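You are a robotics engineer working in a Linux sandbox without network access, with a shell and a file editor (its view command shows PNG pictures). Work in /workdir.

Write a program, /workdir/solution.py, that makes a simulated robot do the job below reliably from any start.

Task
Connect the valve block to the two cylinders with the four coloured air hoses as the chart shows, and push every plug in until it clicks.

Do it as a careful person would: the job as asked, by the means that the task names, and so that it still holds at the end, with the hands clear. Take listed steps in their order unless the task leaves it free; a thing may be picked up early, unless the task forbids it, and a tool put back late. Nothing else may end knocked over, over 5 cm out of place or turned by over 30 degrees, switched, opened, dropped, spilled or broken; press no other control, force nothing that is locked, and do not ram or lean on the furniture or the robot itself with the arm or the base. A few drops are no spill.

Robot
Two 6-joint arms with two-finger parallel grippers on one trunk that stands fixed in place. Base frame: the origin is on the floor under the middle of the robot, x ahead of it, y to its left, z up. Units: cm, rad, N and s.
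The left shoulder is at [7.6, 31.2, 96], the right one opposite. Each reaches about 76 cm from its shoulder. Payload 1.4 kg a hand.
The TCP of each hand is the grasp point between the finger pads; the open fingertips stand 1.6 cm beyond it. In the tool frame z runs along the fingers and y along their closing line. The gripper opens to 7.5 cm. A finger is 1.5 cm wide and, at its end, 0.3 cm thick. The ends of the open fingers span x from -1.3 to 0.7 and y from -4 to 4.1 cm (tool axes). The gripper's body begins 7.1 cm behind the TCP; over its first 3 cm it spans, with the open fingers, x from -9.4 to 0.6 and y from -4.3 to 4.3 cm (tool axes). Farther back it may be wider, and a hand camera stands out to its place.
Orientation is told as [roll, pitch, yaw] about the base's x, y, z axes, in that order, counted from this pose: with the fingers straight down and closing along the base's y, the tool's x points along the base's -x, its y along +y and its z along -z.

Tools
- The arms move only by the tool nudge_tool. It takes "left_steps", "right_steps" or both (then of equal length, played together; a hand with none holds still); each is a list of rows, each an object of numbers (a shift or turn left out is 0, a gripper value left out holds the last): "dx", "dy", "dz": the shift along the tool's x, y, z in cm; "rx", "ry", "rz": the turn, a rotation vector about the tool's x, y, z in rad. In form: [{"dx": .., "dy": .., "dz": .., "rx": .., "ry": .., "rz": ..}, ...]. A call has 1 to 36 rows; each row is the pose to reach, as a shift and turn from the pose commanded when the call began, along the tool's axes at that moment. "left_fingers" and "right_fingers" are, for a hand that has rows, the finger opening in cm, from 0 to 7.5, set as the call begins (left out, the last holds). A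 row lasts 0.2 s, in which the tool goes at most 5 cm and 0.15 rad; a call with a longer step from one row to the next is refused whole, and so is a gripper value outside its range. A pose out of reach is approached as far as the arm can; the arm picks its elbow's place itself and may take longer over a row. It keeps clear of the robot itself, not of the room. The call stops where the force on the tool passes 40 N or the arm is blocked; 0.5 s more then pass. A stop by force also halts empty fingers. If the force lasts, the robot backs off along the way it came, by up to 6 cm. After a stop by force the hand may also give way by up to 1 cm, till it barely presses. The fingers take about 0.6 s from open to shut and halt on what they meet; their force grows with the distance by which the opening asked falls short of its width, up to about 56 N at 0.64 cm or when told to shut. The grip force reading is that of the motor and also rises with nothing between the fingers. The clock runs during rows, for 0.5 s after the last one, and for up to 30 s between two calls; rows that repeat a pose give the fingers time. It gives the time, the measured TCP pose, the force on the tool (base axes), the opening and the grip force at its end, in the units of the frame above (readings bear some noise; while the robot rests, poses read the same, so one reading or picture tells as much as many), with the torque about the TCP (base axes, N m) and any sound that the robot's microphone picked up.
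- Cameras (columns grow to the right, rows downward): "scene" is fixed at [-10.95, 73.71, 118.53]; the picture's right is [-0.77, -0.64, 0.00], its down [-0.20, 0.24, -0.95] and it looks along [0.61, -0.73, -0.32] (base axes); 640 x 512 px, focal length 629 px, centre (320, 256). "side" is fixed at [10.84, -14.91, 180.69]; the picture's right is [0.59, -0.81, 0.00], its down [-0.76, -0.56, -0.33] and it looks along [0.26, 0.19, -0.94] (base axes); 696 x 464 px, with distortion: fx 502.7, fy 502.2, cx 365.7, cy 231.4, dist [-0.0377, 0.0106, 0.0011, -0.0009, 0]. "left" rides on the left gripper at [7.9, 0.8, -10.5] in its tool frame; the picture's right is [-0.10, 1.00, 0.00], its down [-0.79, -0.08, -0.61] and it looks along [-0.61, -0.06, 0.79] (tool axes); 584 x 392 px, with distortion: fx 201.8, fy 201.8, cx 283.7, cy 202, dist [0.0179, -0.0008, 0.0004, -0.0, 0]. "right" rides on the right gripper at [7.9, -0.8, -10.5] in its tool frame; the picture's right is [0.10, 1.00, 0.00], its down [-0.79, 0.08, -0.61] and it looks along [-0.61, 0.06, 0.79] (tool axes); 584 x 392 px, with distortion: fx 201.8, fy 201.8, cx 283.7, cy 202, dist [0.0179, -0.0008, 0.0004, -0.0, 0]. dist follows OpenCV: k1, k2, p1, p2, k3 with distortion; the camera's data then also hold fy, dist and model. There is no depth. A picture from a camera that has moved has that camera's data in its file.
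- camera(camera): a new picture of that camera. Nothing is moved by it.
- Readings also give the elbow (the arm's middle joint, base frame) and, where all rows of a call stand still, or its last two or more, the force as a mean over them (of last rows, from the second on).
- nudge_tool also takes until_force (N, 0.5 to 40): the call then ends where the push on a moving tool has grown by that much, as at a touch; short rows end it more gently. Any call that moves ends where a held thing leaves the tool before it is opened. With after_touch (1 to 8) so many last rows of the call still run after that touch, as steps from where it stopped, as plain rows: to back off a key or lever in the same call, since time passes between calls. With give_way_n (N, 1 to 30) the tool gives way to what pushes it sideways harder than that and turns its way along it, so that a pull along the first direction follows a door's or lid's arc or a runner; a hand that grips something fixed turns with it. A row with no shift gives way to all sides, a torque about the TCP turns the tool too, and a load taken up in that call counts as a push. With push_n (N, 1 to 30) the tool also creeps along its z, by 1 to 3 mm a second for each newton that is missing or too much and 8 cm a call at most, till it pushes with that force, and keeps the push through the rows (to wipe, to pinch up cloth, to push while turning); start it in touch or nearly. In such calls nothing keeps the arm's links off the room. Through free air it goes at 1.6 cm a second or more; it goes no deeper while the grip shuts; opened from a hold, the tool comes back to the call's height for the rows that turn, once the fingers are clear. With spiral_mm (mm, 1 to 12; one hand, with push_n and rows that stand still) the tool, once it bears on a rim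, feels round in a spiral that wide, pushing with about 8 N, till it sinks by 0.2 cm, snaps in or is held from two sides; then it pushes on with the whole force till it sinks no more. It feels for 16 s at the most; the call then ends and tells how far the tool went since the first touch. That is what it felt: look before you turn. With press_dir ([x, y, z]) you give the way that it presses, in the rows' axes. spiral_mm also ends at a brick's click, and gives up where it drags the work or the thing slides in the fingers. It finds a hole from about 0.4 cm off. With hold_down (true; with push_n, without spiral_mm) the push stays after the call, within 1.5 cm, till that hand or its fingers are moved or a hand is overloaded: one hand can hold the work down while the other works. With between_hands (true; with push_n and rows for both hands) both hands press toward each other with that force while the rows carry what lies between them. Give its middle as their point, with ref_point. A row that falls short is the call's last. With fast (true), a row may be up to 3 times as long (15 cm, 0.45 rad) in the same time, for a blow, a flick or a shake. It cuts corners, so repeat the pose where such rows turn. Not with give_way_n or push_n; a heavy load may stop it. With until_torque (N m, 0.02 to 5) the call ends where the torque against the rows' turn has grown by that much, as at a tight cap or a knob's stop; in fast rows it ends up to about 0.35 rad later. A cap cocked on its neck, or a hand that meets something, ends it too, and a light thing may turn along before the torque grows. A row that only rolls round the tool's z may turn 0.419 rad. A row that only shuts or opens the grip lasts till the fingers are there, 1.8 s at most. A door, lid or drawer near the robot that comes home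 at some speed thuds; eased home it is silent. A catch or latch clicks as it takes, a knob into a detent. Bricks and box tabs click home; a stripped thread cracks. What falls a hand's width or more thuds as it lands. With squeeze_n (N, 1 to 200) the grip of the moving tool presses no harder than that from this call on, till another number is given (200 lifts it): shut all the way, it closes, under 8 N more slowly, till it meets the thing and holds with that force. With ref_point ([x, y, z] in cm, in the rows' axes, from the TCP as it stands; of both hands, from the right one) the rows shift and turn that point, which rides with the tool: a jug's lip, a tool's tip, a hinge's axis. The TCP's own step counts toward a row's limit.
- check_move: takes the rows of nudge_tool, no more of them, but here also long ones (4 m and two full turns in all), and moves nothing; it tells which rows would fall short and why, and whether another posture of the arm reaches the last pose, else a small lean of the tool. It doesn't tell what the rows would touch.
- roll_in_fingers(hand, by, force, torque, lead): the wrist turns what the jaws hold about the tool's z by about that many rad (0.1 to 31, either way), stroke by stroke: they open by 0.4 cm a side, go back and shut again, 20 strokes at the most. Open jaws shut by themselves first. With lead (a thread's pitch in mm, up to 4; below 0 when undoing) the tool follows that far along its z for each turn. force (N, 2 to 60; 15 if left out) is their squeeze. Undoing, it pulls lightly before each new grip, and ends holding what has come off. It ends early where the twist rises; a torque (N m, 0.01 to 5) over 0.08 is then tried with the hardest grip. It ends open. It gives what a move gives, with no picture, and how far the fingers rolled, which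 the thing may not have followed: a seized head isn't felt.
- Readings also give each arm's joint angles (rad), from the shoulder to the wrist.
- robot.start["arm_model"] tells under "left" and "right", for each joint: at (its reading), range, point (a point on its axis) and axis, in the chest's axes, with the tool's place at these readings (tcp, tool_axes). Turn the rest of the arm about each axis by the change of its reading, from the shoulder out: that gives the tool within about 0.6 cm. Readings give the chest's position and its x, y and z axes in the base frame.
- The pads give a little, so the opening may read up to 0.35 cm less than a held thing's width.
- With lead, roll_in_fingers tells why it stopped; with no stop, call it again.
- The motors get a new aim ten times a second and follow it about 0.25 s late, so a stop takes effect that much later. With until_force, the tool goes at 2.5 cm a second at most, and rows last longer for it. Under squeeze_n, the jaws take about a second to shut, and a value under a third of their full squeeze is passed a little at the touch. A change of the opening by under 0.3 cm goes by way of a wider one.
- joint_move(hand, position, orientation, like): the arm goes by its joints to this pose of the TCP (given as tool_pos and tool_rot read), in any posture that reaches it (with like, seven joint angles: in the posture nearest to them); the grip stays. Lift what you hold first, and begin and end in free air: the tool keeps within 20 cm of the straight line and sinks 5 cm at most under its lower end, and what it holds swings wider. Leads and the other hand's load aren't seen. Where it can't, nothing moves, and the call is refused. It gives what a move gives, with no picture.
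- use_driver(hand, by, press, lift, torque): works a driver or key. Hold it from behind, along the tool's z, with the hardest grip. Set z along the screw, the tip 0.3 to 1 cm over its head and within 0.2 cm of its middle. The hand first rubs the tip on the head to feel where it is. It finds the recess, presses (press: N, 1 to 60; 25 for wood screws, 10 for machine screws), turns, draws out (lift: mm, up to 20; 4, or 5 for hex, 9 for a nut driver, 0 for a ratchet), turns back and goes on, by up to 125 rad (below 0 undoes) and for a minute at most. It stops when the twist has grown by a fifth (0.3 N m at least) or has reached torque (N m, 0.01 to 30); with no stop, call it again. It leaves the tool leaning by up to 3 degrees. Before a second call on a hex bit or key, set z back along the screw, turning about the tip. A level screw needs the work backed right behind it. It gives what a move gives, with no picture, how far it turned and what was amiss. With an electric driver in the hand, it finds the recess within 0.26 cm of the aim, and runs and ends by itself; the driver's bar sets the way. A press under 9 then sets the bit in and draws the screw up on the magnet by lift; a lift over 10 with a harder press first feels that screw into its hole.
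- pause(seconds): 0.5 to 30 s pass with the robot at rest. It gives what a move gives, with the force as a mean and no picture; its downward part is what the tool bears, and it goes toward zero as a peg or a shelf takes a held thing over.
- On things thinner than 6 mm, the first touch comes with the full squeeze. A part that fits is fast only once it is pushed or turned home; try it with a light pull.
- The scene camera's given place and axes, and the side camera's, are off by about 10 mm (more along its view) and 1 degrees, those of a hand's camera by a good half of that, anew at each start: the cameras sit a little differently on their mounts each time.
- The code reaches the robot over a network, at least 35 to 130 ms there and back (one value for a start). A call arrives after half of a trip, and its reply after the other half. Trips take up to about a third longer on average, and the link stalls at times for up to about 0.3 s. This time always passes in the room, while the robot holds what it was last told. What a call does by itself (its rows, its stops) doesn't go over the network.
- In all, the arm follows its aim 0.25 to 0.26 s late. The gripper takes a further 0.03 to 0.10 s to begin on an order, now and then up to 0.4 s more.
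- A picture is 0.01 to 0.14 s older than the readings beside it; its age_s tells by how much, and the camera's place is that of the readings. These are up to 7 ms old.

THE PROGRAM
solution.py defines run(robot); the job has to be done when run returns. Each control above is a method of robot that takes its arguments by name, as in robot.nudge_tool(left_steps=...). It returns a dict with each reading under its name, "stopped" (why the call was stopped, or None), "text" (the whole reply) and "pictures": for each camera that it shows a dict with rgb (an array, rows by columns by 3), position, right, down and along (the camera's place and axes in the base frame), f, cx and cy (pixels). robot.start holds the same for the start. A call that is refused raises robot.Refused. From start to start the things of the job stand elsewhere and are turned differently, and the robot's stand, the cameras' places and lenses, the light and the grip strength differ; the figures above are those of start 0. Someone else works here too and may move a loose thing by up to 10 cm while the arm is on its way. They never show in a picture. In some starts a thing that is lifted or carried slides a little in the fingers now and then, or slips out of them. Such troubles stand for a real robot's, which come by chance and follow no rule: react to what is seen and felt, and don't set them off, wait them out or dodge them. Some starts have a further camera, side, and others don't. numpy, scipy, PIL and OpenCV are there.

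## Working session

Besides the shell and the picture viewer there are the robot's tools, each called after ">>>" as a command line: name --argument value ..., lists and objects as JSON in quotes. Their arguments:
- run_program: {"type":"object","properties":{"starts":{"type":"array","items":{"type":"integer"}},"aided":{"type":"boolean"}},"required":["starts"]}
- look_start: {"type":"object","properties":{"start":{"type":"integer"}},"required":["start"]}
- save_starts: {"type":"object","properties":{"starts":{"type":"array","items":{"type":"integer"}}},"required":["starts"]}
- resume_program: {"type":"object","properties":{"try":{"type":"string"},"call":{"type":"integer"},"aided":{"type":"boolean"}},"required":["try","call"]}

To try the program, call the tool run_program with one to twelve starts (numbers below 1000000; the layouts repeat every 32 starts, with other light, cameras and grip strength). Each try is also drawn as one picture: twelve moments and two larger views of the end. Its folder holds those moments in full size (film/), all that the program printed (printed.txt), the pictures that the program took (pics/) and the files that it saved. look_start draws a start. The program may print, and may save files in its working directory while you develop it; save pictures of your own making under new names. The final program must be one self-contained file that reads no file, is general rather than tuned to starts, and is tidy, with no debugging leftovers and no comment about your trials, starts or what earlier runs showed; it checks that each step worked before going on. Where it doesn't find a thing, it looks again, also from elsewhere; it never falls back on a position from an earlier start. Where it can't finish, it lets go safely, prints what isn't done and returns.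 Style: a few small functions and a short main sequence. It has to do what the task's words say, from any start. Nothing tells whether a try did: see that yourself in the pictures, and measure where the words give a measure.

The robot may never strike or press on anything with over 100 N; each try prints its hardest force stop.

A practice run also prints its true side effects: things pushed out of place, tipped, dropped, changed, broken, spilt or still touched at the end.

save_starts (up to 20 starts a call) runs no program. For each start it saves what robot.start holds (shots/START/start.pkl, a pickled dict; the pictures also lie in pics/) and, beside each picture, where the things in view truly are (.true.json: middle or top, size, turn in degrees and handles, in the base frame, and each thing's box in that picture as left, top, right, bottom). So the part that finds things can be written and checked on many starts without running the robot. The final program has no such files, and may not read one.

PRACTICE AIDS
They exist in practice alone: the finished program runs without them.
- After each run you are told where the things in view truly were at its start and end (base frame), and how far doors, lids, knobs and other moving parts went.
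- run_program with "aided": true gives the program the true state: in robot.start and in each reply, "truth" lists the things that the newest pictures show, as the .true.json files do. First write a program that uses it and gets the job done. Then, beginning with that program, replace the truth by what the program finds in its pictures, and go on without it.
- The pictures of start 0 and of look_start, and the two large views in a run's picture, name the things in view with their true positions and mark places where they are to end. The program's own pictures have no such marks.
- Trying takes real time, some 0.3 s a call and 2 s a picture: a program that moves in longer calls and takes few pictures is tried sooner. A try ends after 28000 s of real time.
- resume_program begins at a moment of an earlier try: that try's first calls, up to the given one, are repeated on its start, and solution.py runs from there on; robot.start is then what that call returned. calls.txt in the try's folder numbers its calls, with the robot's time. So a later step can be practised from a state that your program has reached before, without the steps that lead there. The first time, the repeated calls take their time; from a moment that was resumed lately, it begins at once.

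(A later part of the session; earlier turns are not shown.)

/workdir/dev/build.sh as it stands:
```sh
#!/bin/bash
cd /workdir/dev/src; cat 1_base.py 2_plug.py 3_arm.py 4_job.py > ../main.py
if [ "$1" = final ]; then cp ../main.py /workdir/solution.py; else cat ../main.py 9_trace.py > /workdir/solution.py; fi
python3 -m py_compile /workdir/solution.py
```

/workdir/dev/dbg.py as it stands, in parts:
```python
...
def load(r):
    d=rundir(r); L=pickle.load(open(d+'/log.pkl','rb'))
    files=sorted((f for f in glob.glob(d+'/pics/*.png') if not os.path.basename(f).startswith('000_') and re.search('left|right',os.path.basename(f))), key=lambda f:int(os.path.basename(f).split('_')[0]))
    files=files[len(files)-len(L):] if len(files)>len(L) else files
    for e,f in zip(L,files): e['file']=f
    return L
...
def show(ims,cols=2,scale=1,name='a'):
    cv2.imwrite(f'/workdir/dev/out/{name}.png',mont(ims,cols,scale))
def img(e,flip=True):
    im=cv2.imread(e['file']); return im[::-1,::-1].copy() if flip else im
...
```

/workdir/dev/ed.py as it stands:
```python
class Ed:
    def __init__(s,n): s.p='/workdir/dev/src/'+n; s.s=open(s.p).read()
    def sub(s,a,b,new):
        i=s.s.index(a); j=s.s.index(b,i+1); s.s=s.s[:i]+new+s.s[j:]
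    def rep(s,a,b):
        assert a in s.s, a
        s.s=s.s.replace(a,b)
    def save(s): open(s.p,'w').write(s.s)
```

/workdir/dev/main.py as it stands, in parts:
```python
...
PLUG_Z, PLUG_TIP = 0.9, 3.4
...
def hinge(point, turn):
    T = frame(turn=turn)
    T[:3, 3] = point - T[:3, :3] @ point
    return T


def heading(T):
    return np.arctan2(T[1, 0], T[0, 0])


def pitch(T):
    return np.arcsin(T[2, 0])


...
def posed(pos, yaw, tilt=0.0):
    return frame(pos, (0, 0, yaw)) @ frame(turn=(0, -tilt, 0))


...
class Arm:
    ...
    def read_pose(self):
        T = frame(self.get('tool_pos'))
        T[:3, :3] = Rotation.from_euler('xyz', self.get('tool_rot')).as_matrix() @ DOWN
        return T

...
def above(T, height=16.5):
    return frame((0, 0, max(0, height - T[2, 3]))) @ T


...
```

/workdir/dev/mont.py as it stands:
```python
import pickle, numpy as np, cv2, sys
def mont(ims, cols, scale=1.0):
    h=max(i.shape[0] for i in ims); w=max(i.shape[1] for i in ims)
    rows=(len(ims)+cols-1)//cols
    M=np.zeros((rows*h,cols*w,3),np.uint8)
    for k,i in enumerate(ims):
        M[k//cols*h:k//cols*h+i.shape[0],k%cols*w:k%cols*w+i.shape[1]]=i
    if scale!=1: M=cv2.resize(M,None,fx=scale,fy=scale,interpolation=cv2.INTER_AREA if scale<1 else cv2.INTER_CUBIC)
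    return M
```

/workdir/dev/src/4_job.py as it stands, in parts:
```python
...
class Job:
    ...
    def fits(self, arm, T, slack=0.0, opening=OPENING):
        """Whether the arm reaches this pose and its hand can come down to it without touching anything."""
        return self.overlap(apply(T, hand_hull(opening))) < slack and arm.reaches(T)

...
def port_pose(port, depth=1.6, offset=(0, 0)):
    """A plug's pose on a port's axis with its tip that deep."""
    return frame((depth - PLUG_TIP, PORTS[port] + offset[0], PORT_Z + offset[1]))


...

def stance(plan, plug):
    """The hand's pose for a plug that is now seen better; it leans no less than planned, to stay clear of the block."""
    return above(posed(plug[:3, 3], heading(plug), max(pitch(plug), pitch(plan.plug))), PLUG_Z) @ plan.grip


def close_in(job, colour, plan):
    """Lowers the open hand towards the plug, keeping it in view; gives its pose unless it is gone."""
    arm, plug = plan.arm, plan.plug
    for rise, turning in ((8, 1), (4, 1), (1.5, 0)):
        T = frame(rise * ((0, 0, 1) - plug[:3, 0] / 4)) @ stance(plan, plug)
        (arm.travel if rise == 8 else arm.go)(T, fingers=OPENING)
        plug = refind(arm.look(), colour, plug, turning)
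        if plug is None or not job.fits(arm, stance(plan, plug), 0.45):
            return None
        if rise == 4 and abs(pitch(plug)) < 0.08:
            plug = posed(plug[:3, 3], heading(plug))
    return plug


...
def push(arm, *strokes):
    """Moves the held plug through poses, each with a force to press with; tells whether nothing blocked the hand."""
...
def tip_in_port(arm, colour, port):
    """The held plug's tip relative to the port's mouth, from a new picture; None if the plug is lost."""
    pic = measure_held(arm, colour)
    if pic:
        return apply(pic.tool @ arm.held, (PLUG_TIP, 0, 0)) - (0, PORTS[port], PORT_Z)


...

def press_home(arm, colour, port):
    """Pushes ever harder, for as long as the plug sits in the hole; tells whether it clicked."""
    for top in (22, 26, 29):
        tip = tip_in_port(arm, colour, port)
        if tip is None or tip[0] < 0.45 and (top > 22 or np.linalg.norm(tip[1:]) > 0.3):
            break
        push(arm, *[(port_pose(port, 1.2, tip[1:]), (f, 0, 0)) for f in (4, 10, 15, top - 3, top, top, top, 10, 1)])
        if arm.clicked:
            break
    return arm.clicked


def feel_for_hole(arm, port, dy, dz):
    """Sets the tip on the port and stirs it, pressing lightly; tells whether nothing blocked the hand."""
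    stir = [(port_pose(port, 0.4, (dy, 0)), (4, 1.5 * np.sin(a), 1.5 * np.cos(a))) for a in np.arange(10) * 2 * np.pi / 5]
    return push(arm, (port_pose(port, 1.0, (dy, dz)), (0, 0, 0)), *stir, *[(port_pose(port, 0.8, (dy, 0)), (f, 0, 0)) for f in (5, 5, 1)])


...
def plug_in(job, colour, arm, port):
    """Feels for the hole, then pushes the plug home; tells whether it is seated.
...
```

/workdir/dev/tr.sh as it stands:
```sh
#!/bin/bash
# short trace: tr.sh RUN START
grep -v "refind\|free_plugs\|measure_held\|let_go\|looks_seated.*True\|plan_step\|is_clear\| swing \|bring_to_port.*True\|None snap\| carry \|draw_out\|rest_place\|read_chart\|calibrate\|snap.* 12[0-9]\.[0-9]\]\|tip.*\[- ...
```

```bash
cd /workdir; cp dev/main.py dev/keep/v3.py
dev/tr.sh 28 23 | grep -v "push from\|tip \|snap\|study" | cut -c1-125 | head -80; for s in 6 16 3; do echo == $s; dev/tr.sh 28 $s | grep -v "push from\|tip \|snap\|study\|locate" | grep -v "plug_in.*True\|lean 0.[67]5 at -0.[58],0.0 [1-4A-D]) -> True" | cut -c1-125; done
```

```text
 49    66  locate  yellow -> [pic22/8 [<13.4 12.6 1.10 y12 p1> <12.3 18.6 0.92 y12 p-2>]] 
 53    79  take  yellow Plan(L <5.9 17.7 0.90 y-108 p0> lean 0.55 at -7.2,0.0 None) -> True 
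 54    83  lay_down  yellow L <-7.2 0.0 0.50 y-157 p-34> None -> None 
 60    92  locate  yellow -> [pic24/7 [<16.7 26.7 0.99 y35 p-4> <14.6 16.2 0.91 y3 p-1>]] 
 64   103  take  yellow Plan(L <14.2 21.0 0.90 y-60 p0> lean 0.60 at -5.3,0.0 None) -> True 
 70   122  lay_down  yellow L <-5.3 0.0 0.50 y180 p-34> None -> None 
 74   127  locate  yellow -> [pic25/17 [<-5.0 34.8 0.98 y77 p4> <-0.5 31.4 1.08 y80 p1>]] 
 84   139  take  yellow Plan(L <-5.0 34.8 0.98 y77 p4> lean 0.65 at -0.5,0.0 2) -> True 
101   179  plug_in  yellow L 2 -> True 
105   184  locate  yellow -> [pic34/17 [<-7.7 -4.6 0.93 y-13 p-2>]] 
116   199  take  yellow Plan(R <-7.7 -4.6 0.93 y-13 p-2> lean 0.65 at -0.5,0.0 D) -> True 
128   221  plug_in  yellow R D -> True 
132   226  locate  blue -> [pic42/3 [<7.3 -26.9 0.88 y25 p-1> <9.9 -32.5 0.85 y26 p0>]] 
134   228   locate  red -> [pic43/0 [<18.4 -33.8 0.92 y-5 p-3> <17.9 -39.8 0.93 y-5 p-2>]] 
143   238   take  red Plan(R <17.9 -39.8 0.93 y-5 p-2> lean 0.60 at -0.5,0.0 None) -> True 
149   255   lay_down  red R <-0.5 0.0 0.70 y180 p-34> [-4 -48.00] -> None 
151   258  set_aside  red [  8.58 -29.74] -> None 
153   260  locate  blue -> [pic47/3 [<9.8 -32.5 0.86 y27 p1> <7.3 -27.0 0.87 y25 p-1>]] 
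163   270  take  blue Plan(R <9.8 -32.5 0.86 y27 p1> lean 0.65 at -0.5,0.0 3) -> True 
180   306  plug_in  blue R 3 -> True 
184   311  locate  blue -> [pic56/13 [<-6.2 8.8 0.87 y28 p-0>]] 
195   326  take  blue Plan(L <-6.2 8.8 0.87 y28 p-0> lean 0.65 at -0.5,0.0 A) -> True 
207   348  plug_in  blue L A -> True 
212   356  locate  red -> [pic64/1 [<-3.0 -48.3 0.87 y2 p0> <-4.4 -40.5 0.84 y10 p-1>]] 
222   367  take  red Plan(R <-3.0 -48.3 0.87 y2 p0> lean 0.65 at -0.5,0.0 1) -> True 
239   404  plug_in  red R 1 -> True 
244   414  locate  red -> [pic73/13 [<-4.2 15.3 0.94 y17 p0>]] 
254   424  take  red Plan(L <-4.2 15.3 0.94 y17 p0> lean 0.65 at -0.5,0.0 B) -> True 
266   445  plug_in  red L B -> True 
270   451  locate  green -> [pic81/2 [<1.4 46.6 0.96 y-29 p4> <-1.9 40.8 0.91 y-29 p1>]] 
280   462  take  green Plan(L <1.4 46.6 0.96 y-29 p4> lean 0.65 at -0.5,0.0 4) -> True 
297   501  plug_in  green L 4 -> True 
302   511  locate  green -> [pic90/9 [<-3.9 -12.9 1.04 y-16 p-7>]] 
312   521  take  green Plan(R <-3.9 -12.9 1.04 y-16 p-7> lean 0.75 at -0.8,-0.3 C) -> True 
441   758  plug_in  green R C -> False 
443   762  lay_down  green R <-0.8 -0.3 0.70 y180 p-43> None -> None 
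447   768  locate  green -> [pic143/11 [<-3.2 -10.7 1.28 y-2 p-16>]] 
457   778  take  green Plan(R <-3.2 -10.7 1.28 y-2 p-16> lean 0.95 at -0.8,0.0 C) -> True 
576   970  plug_in  green R C -> False 
578   975  lay_down  green R <-0.8 0.0 0.70 y180 p-54> None -> None 
582   981  locate  green -> [pic192/8 [<-5.8 -18.2 0.90 y-31 p-1>]] 
586   992  take  green Plan(R <-5.7 -18.0 0.90 y-30 p0> lean 0.30 at -5.0,0.0 None) -> True 
589  1001  lay_down  green R <-5.0 0.0 0.50 y180 p-17> None -> None 
611  1028  locate  green -> [pic202/7 []] 
615  1038  take  green Plan(R <-2.5 -16.9 0.90 y-24 p0> lean 0.30 at -13.0,0.0 None) -> True 
617  1046  lay_down  green R <-13.0 0.0 0.50 y180 p-17> None -> None 
621  1052  locate  green -> [pic203/9 [<-9.4 -20.0 0.87 y-32 p0>]] 
631  1062  take  green Plan(R <-9.4 -20.0 0.87 y-32 p0> lean 0.65 at -0.5,0.0 C) -> True 
643  1084  plug_in  green R C -> True 
648  1094 inspect  -> None 
== 6
108   164   take  red Plan(R <18.0 -30.0 0.90 y1 p-1> lean 0.75 at -0.5,0.0 None) -> True 
114   181   lay_down  red R <-0.5 0.0 0.70 y180 p-43> [-4 -48.00] -> None 
116   184  set_aside  red [  3.13 -28.24] -> None 
296   489 inspect  -> None 
== 16
108   163   take  red Plan(R <7.9 -40.4 0.88 y-53 p-1> lean 0.30 at -0.3,0.0 None) -> True 
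114   180   lay_down  red R <-0.3 0.0 0.70 y180 p-17> [-4 -48.00] -> None 
116   188  set_aside  red [  7.48 -27.54] -> None 
219   372  take  red Plan(L <-3.4 6.8 0.90 y0 p0> lean 0.45 at -5.0,0.0 None) -> True 
222   382  lay_down  red L <-5.0 0.0 0.50 y180 p-26> None -> None 
236   398  take  red Plan(L <-1.7 10.0 0.94 y-6 p0> lean 0.85 at -0.7,0.0 B) -> True 
311   524 inspect  -> None 
== 3
108   166   take  red Plan(R <19.5 -36.0 0.90 y-23 p-1> lean 0.60 at -0.5,0.0 None) -> True 
114   183   lay_down  red R <-0.5 0.0 0.70 y180 p-34> [-4 -48.00] -> None 
116   186  set_aside  red [  7.86 -26.04] -> None 
164   266  plug_in  blue L A -> False 
166   271  lay_down  blue L <-0.5 0.0 0.70 y180 p-37> None -> None 
182   292    !! ['carry'] stopped in row 9 (L hand): the held thing left the tool; the commanded pose is now the measured one
182   292 MISHAP in bring_to_port
191   313  take  blue Plan(R <-3.3 3.8 0.90 y6 p0> lean 0.30 at -6.1,0.0 None) -> True 
193   322  lay_down  blue R <-6.1 0.0 0.50 y180 p-17> None -> None 
353   587 inspect  -> None 
```

```bash
cd /workdir; awk '$1>=304 && $1<=352' runs/028_start23/trace.txt | cut -c1-175 | sed 's/(46.9,-8.3,78.5 t9.)//'; echo ....;  awk '$1>=450 && $1<=486' runs/028_start23/trace.txt | cut -c1-175| sed 's/(46.9,-8.3,78.5 t9.)//'; echo == 3; awk '$1>=152 && $1<=166' runs/028_start3/trace.txt | cut -c1-175
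```

```text
304   514   refind pic91/12 green <-3.9 -12.9 1.04 y-16 p-7> 1 -> <-4.8 -12.9 2.34 y-14 p-15> 
306   515   refind pic92/11 green <-4.8 -12.9 2.34 y-14 p-15> 1 -> <-4.7 -12.9 2.29 y-13 p-15> 
308   516   refind pic93/6 green <-4.7 -12.9 2.29 y-13 p-15> 0 -> <-4.8 -12.9 2.27 y-13 p-15> 
312   521   measure_held right green True -> pic94/6 held [ 1.43  0.04 -0.82] pitch -13.5 w 1.91
312   521  take  green Plan(right <-3.9 -12.9 1.04 y-16 p-7> lean 0.75 turn False at -0.8,-0.3 C) -> True 
313   524  draw_out  Plan(right <-3.9 -12.9 1.04 y-16 p-7> lean 0.75 turn False at -0.8,-0.3 C) -> None 
314   526   carry right <-9.5 -13.2 5.96 y-180 p-51> -> None 
314   526  bring_to_port  green right C -> True 
316   528    measure_held right green -> pic95/11 held [ 1.81  0.04 -0.96] pitch -13.9 w 1.91
316   528   tip_in_port right green C -> [-2.94  0.29 -0.21]  TRUE  (41.6,-15.0,78.5 t91)
319   530    measure_held right green -> pic96/12 held [ 1.84  0.04 -0.98] pitch -14.3 w 1.91
319   530   tip_in_port right green C -> [-1.4   0.51  0.18]  TRUE  (43.1,-14.8,78.9 t92)
322   537   push from [-0.46  0.09  0.35] F 5 -> False [-6.6  0.3  1.1]
323   537    measure_held right green -> pic97/10 held [ 1.86  0.04 -0.99] pitch -14.6 w 1.91
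323   537   tip_in_port right green C -> [ 0.79 -0.03  0.11]  TRUE  (45.3,-15.3,78.7 t93)
324   542   push from [ 0.92 -0.25  0.08] F 22 -> False [-4.8  1.8  1.9]
325   542    measure_held right green -> pic98/10 held [ 1.88  0.05 -1.01] pitch -14.8 w 1.91
325   542   tip_in_port right green C -> [ 0.84 -0.04 -0.13]  TRUE  (45.3,-15.3,78.6 t93)
326   547   push from [ 0.92 -0.21 -0.15] F 26 -> False [ 0.5  0.2 -1.7]
327   547    measure_held right green -> pic99/10 held [ 1.89  0.08 -1.08] pitch -15.0 w 1.89
327   547   tip_in_port right green C -> [2.03 0.11 0.16]  TRUE  (46.5,-15.2,78.6 t88)
328   553   push from [ 2.09 -0.17  0.09] F 29 -> False [ 6.   3.1 -6.7]
329   557   push from [ 2.18 -0.09  0.21] F 0 -> False [ 0.8 -1.6  0.9]
330   557    measure_held right green -> pic100/12 held [ 2.06  0.09 -1.1 ] pitch -14.9 w 1.88
330   557   tip_in_port right green C -> [-2.38 -0.99  0.46]  TRUE  (41.9,-16.1,78.8 t87)
332   558    measure_held right green -> pic101/13 held [ 1.9   0.05 -0.98] pitch -15.3 w 1.88
332   558   tip_in_port right green C -> [-3.06 -0.15  0.59]  TRUE  (41.4,-15.4,79.0 t86)
335   560    measure_held right green -> pic102/11 held [ 1.76  0.04 -0.94] pitch -15.5 w 1.88
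335   560   tip_in_port right green C -> [-1.56  0.08  0.53]  TRUE  (43.0,-15.2,79.0 t86)
338   566   push from [-0.36  0.08  0.55] F 5 -> False [0.7 1.2 0.2]
339   566    measure_held right green -> pic103/10 held [ 1.91  0.11 -1.06] pitch -15.6 w 1.88
339   566   tip_in_port right green C -> [1.27 0.17 0.2 ]  TRUE  (45.7,-15.2,78.6 t87)
340   572   push from [ 1.31 -0.05  0.16] F 22 -> False [ 2.5 -0.8 -1. ]
341   572    measure_held right green -> pic104/10 held [ 1.54  0.11 -0.94] pitch -15.6 w 1.88
341   572   tip_in_port right green C -> [1.23 0.16 0.25]  TRUE  (46.1,-15.2,78.7 t86)
342   577   push from [1.2  0.1  0.22] F 26 -> False [ 3.1  0.8 -1.6]
343   577    measure_held right green -> pic105/10 held [ 1.61  0.1  -0.95] pitch -15.6 w 1.88
343   577   tip_in_port right green C -> [1.61 0.15 0.26]  TRUE  (46.4,-15.2,78.7 t86)
344   583   push from [1.6  0.08 0.28] F 29 -> False [ 4.9  1.1 -5. ]
345   586   push from [1.65 0.23 0.3 ] F 0 -> False [ 1.2  0.  -0.6]
346   586    measure_held right green -> pic106/12 held [ 1.68  0.11 -0.99] pitch -15.6 w 1.88
346   586   tip_in_port right green C -> [-2.97 -0.22  0.16]  TRUE  (41.7,-15.5,78.5 t86)
348   587    measure_held right green -> pic107/13 held [ 1.82  0.07 -0.96] pitch -15.6 w 1.88
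348   587   tip_in_port right green C -> [-3.1  -0.16 -0.15]  TRUE  (41.4,-15.4,78.3 t84)
351   590    measure_held right green -> pic108/12 held [ 1.71  0.07 -0.95] pitch -15.6 w 1.88
351   590   tip_in_port right green C -> [-1.57  0.31  0.26]  TRUE  (43.1,-15.0,78.6 t85)
....
451   772   refind pic145/11 green <-3.4 -10.6 1.47 y-1 p-19> 1 -> <-3.8 -10.6 1.60 y-0 p-22> 
453   773   refind pic146/6 green <-3.8 -10.6 1.60 y-0 p-22> 0 -> <-3.8 -10.7 1.57 y-0 p-22> 
457   778   measure_held right green True -> pic147/6 held [ 1.01 -0.06 -0.97] pitch -23.1 w 1.88
457   778  take  green Plan(right <-3.2 -10.7 1.28 y-2 p-16> lean 0.95 turn False at -0.8,0.0 C) -> True 
458   780  draw_out  Plan(right <-3.2 -10.7 1.28 y-2 p-16> lean 0.95 turn False at -0.8,0.0 C) -> None 
459   783   carry right <-9.2 -13.1 5.99 y-180 p-60> -> None 
459   783  bring_to_port  green right C -> True 
461   785    measure_held right green -> pic148/13 held [ 1.74  0.04 -1.17] pitch -23.3 w 1.88
461   785   tip_in_port right green C -> [-2.28  0.14  0.16]  TRUE  (42.5,-15.1,78.8 t94)
464   786    measure_held right green -> pic149/12 held [ 1.88  0.04 -1.21] pitch -23.2 w 1.88
464   786   tip_in_port right green C -> [-1.34  0.2   0.32]  TRUE  (43.3,-15.1,78.9 t95)
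467   793   push from [-0.42  0.03  0.33] F 5 -> False [-1.8 -0.8 -0.8]
468   793    measure_held right green -> pic150/10 held [ 2.07  0.05 -1.26] pitch -23.1 w 1.88
468   793   tip_in_port right green C -> [0.86 0.15 0.14]  TRUE  (45.3,-15.1,78.7 t95)
469   797   push from [ 0.96 -0.1   0.15] F 22 -> False [ 1.8 -0.3 -2.9]
470   797    measure_held right green -> pic151/11 held [ 2.15  0.07 -1.29] pitch -23.1 w 1.88
470   797   tip_in_port right green C -> [ 1.4   0.13 -0.28]  TRUE  (45.7,-15.2,78.3 t93)
471   802   push from [ 1.41  0.09 -0.23] F 26 -> False [ 8.5  1.2 -2.5]
472   802    measure_held right green -> pic152/9 held [ 2.26  0.1  -1.28] pitch -23.0 w 1.88
472   802   tip_in_port right green C -> [2.31 0.14 0.26]  TRUE  (46.6,-15.1,78.5 t89)
473   807   push from [2.27 0.11 0.25] F 29 -> False [11.6  2.7 -8.5]
474   810   push from [2.3  0.2  0.38] F 0 -> False [0.7 0.4 1.8]
475   810    measure_held right green -> pic153/11 held [ 1.93  0.07 -1.18] pitch -22.8 w 1.88
475   810   tip_in_port right green C -> [-3.68  0.06 -0.16]  TRUE  (40.9,-15.3,78.2 t87)
477   812    measure_held right green -> pic154/11 held [ 1.93  0.08 -1.18] pitch -22.7 w 1.88
477   812   tip_in_port right green C -> [-3.17 -0.09  0.26]  TRUE  (41.4,-15.4,78.6 t86)
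480   814    measure_held right green -> pic155/11 held [ 1.81  0.06 -1.16] pitch -22.8 w 1.88
480   814   tip_in_port right green C -> [-1.66  0.02  0.26]  TRUE  (43.1,-15.2,78.6 t86)
483   820   push from [-0.6  -0.09  0.38] F 5 -> False [-2.8 -1.  -1.2]
484   820    measure_held right green -> pic156/10 held [ 2.02  0.07 -1.21] pitch -22.6 w 1.88
484   820   tip_in_port right green C -> [1.32 0.16 0.34]  TRUE  (45.8,-15.1,78.6 t87)
485   825   push from [ 1.43 -0.09  0.36] F 22 -> False [ 4.5  1.  -0.8]
486   825    measure_held right green -> pic157/11 held [ 1.78  0.08 -1.14] pitch -22.6 w 1.88
486   825   tip_in_port right green C -> [1.51 0.15 0.3 ]  TRUE  (46.3,-15.1,78.7 t86)
== 3
152   252   refind pic49/13 blue <-6.8 9.5 0.86 y33 p0> 1 -> <-6.9 9.4 0.91 y32 p-1> 
154   253   refind pic50/9 blue <-6.9 9.4 0.91 y32 p-1> 1 -> <-6.9 9.4 0.91 y32 p0> 
156   254   refind pic51/6 blue <-6.9 9.4 0.91 y32 p0> 0 -> <-6.7 9.5 0.83 y32 p-0> 
160   259   measure_held left blue True -> pic52/6 held [ 0.54 -0.02 -0.66] pitch -0.2 w 1.87
160   259  take  blue Plan(left <-6.8 9.5 0.86 y33 p0> lean 0.65 turn False at -0.5,0.0 A) -> True 
161   262  draw_out  Plan(left <-6.8 9.5 0.86 y33 p0> lean 0.65 turn False at -0.5,0.0 A) -> None 
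162   265   carry left <-8.4 18.8 6.15 y-180 p-37> -> None 
162   265  bring_to_port  blue left A -> True 
164   266    measure_held left blue -> pic53/12 held [ 0.64 -0.01 -0.83] pitch 11.4 w 1.83
164   266   tip_in_port left blue A -> [-3.22  0.16  0.26]  TRUE (42.0,12.0,78.3 t101) (46.9,-9.1,78.5 t91)
164   266  plug_in  blue left A -> False 
164   266   rest_place  blue left <-0.5 0.0 0.70 y180 p-37> None -> <-7.4 11.1 1.10 y0 p0> 
165   269   carry left <-7.9 11.1 6.00 y180 p-37> -> None 
166   271  lay_down  blue left <-0.5 0.0 0.70 y180 p-37> None -> None 
```

```bash
cd /workdir/dev; python3 - <<'E'
from ed import Ed
e=Ed('4_job.py')
e.sub("def press_home(","def feel_for_hole",'''def press_home(arm, colour, port):
    """Pushes ever harder and rocks the plug more, for as long as it sits in the hole; tells whether it clicked."""
    for top, rock in ((22, 0), (24, 0.08), (27, 0.14)):
        tip = tip_in_port(arm, colour, port)
        if tip is None or tip[0] < 0.45 and (rock or np.linalg.norm(tip[1:]) > 0.3):
            break
        tilts = rock * np.sin(np.linspace(0, 4 * np.pi, 21 if rock else 3))
        strokes = [(0, force) for force in (4, 10, 15, top - 3)] + [(tilt, top) for tilt in tilts] + [(0, 10), (0, 1)]
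        push(arm, *[(port_pose(port, 1.2, tip[1:]) @ hinge(np.array([2.8, 0, 0]), (0, tilt, 0)), (force, 0, 0)) for tilt, force in strokes])
        if arm.clicked:
            break
    return arm.clicked


''')
e.sub("def stance(plan, plug):","def close_in",'''def stance(job, plan, plug):
    """The hand's pose for a plug that is now seen better; it leans as planned where the block demands that."""
    options = [above(posed(plug[:3, 3], heading(plug), tilt), PLUG_Z) @ plan.grip
               for tilt in np.linspace(pitch(plug), max(pitch(plug), pitch(plan.plug)), 4)]
    return next((T for T in options if job.fits(plan.arm, T, 0.15)), options[-1])


''')
s=open('src/4_job.py').read() if False else None
e.save()
E
sed -i 's/stance(plan, plug)/stance(job, plan, plug)/g' src/4_job.py; ./build.sh
cat > res.py <<'E'
"""state of an earlier try, for resume_program"""
import pickle
def restore(ns, robot, run, start, call, seated):
    class R:
        def __getattr__(s, n): return getattr(robot, n)
    r = R(); r.start = pickle.load(open(f'/workdir/shots/{start}/start.pkl', 'rb'))
    job = ns['Job'](r); job.wiring = {'red': ['1','B'], 'yellow': ['2','D'], 'blue': ['3','A'], 'green': ['4','C']}; job.seated = list(seated)
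    L = [e for e in pickle.load(open('/workdir/runs/%03d_start%d/log.pkl' % (run, start), 'rb')) if e['n'] <= call]
    job.arms[0].readings.update(robot.nudge_tool(left_steps=[{}]))
    for a in job.arms:
        e = [e for e in L if e['arm'] == a.name][-1]
        a.x, a.root, a.aim, a.parked = e['x'], a.root * 0 + 0.05 * ns['np'].diag(ns['np'].minimum(a.SPREAD, 1)), a.read_pose(), True
        if e is L[-1]: a.held, a.parked = e['held'], False
    return job
E
cat > res.sh <<'E'
#!/bin/bash
cd /workdir/dev; ./build.sh; cat main.py t.py src/9_trace.py > /workdir/solution.py
E
chmod +x res.sh; cat > t.py <<'E'
import sys; sys.path.insert(0, '/workdir/dev'); import res
def run(robot):
    job = res.restore(globals(), robot, 28, 23, 316, '2D3A1B4')
    print(plug_in(job, 'green', job.arms[1], 'C'))
E
./res.sh
```

```text
(no output)
```

>>> resume_program --try "028_start23" --call 316 --aided true

```text
start 23: the program ran to its end; ended at 561 s after 15 calls; force stops 0; side effects: al green hose b is still touched; al yellow hose is still touched; picture: runs/029_start23/film.png
truly, at the start (base frame, cm): red air hose middle [55.3, -39.1, 74.8]; red plug middle [67.4, -35.8, 74.9], turned 21.0 degrees; red plug middle [66.9, -41.9, 74.9], turned 17.0 degrees; yellow air hose middle [55.0, 19.4, 74.9]; yellow plug middle [60.9, 16.7, 74.9], turned -168.0 degrees; yellow plug middle [62.1, 10.7, 74.9], turned 9.0 degrees; blue air hose middle [46.4, -36.6, 74.4]; blue plug middle [55.9, -28.8, 74.9], turned 23.0 degrees; blue plug middle [58.4, -34.4, 74.9], turned 26.0 degrees; green air hose middle [37.9, 46.8, 74.4]; green plug middle [49.9, 44.2, 74.9], turned -27.0 degrees; green plug middle [47.1, 38.7, 74.9], turned -25.0 degrees
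truly, at the end (base frame, cm): red air hose middle [35.2, 6.7, 77.3]; red plug middle [46.9, 11.2, 78.5], turned -93.0 degrees; red plug middle [46.9, 4.3, 78.5], turned -35.0 degrees; yellow air hose middle [40.5, -9.3, 76.7]; yellow plug middle [46.9, 0.1, 78.5], turned -14.0 degrees; yellow plug middle [46.9, -20.7, 78.5], turned -84.0 degrees; blue air hose middle [36.2, 6.2, 76.9]; blue plug middle [46.9, 16.8, 78.5], turned 46.0 degrees; blue plug middle [46.9, -4.1, 78.5], turned 89.0 degrees; green air hose middle [35.2, -11.8, 76.8]; green plug middle [46.9, -8.3, 78.5], turned -24.0 degrees; green plug middle [46.8, -15.2, 78.6], turned -109.0 degrees; air line chart middle [77.0, -0.8, 87.3], turned -91.0 degrees
True
real 74 cpu 2
```

```bash
cd /workdir; cut -c1-150 runs/029_start23/trace.txt | grep -v measure_held | sed 's/(46.9,-8.3,78.5 t9.)//'; python3 - <<'E'
import sys,glob,cv2; sys.path.insert(0,'dev')
from mont import mont
fs=sorted(glob.glob('runs/029_start23/pics/*right.png'))
ims=[cv2.imread(f)[::-1,::-1] for f in (fs[-3],fs[-1])]
fs=sorted(glob.glob('runs/029_start23/film/*')); print(fs[-4:])
cv2.imwrite('dev/out/a.png',mont(ims,2,1.2))
E
```

```text
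  3   530  tip_in_port right green C -> [-2.55  0.37 -0.03]  TRUE  (42.0,-14.9,78.6 t92)
  6   532  tip_in_port right green C -> [-1.51  0.43  0.23]  TRUE  (43.0,-14.8,78.9 t93)
  9   538   push from [-0.57  0.14  0.26] F 5 -> False [-1.7  1.   2.5]
 10   538  tip_in_port right green C -> [ 0.8  -0.1   0.18]  TRUE  (45.3,-15.4,78.8 t93)
 11   543   push from [ 0.92 -0.14  0.16] F 22 -> False [-5.8  0.4 -0.6]
 12   543  tip_in_port right green C -> [ 0.85 -0.11  0.03]  TRUE  (45.3,-15.4,78.7 t93)
 13   552    !! ['plug_in'] stopped in row 36 (right hand): the arm was blocked; the commanded pose is now the measured one None
 13   552   push from [ 0.97 -0.18  0.06] F 24 -> False [-2.7 -0.1  2.6]
 14   552  tip_in_port right green C -> [ 1.61  0.11 -0.34]  TRUE  (46.1,-15.2,78.3 t94)
 15   561    !! ['plug_in'] stopped in row 36 (right hand): the arm was blocked; the commanded pose is now the measured one snap
 15   561   push from [ 1.68 -0.05 -0.37] F 27 -> True [-0.6  0.5 -2.6]
 15   561 plug_in  green right C -> True 
['runs/029_start23/film/08_277s.png', 'runs/029_start23/film/09_367s.png', 'runs/029_start23/film/10_457s.png', 'runs/029_start23/film/11_561s.png']
```

View /workdir/dev/out/a.png

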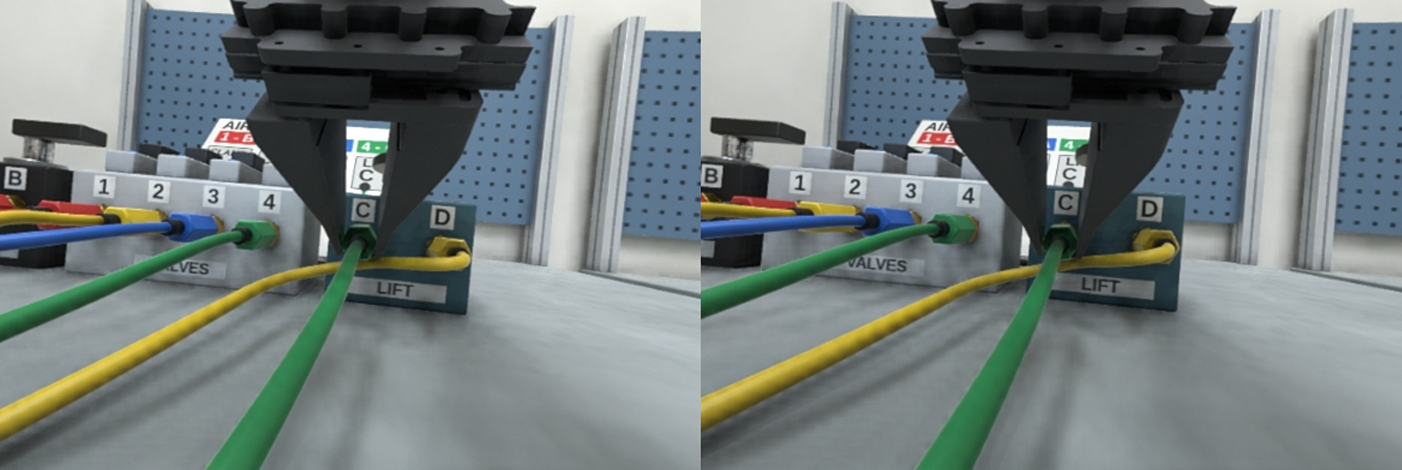

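```bash
cd /workdir/dev; cat > q.py <<'E'
from dbg import *
L=load((28,23))
show([img(L[k])[110:,90:500] for k in (22,24,25,34,42,90)],3,1.2)
E
python3 q.py
```

```text
(no output)
```

View /workdir/dev/out/a.png

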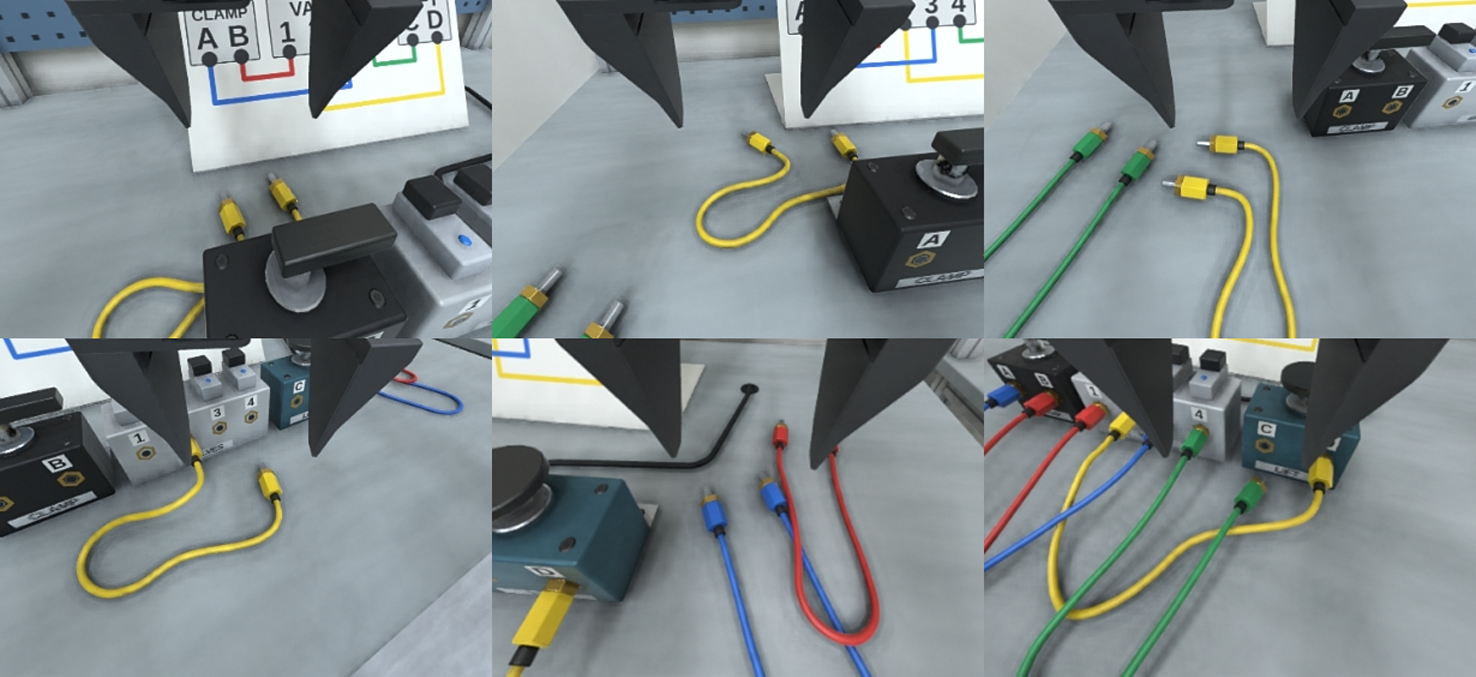

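```bash
cd /workdir/dev; python3 - <<'E'
from ed import Ed
e=Ed('4_job.py')
e.rep("np.sin(np.linspace(0, 4 * np.pi, 21 if rock else 3))","np.sin(np.linspace(0, 3 * np.pi, 13 if rock else 3))")
e.save()
E
./build.sh
```

```text
(no output)
```

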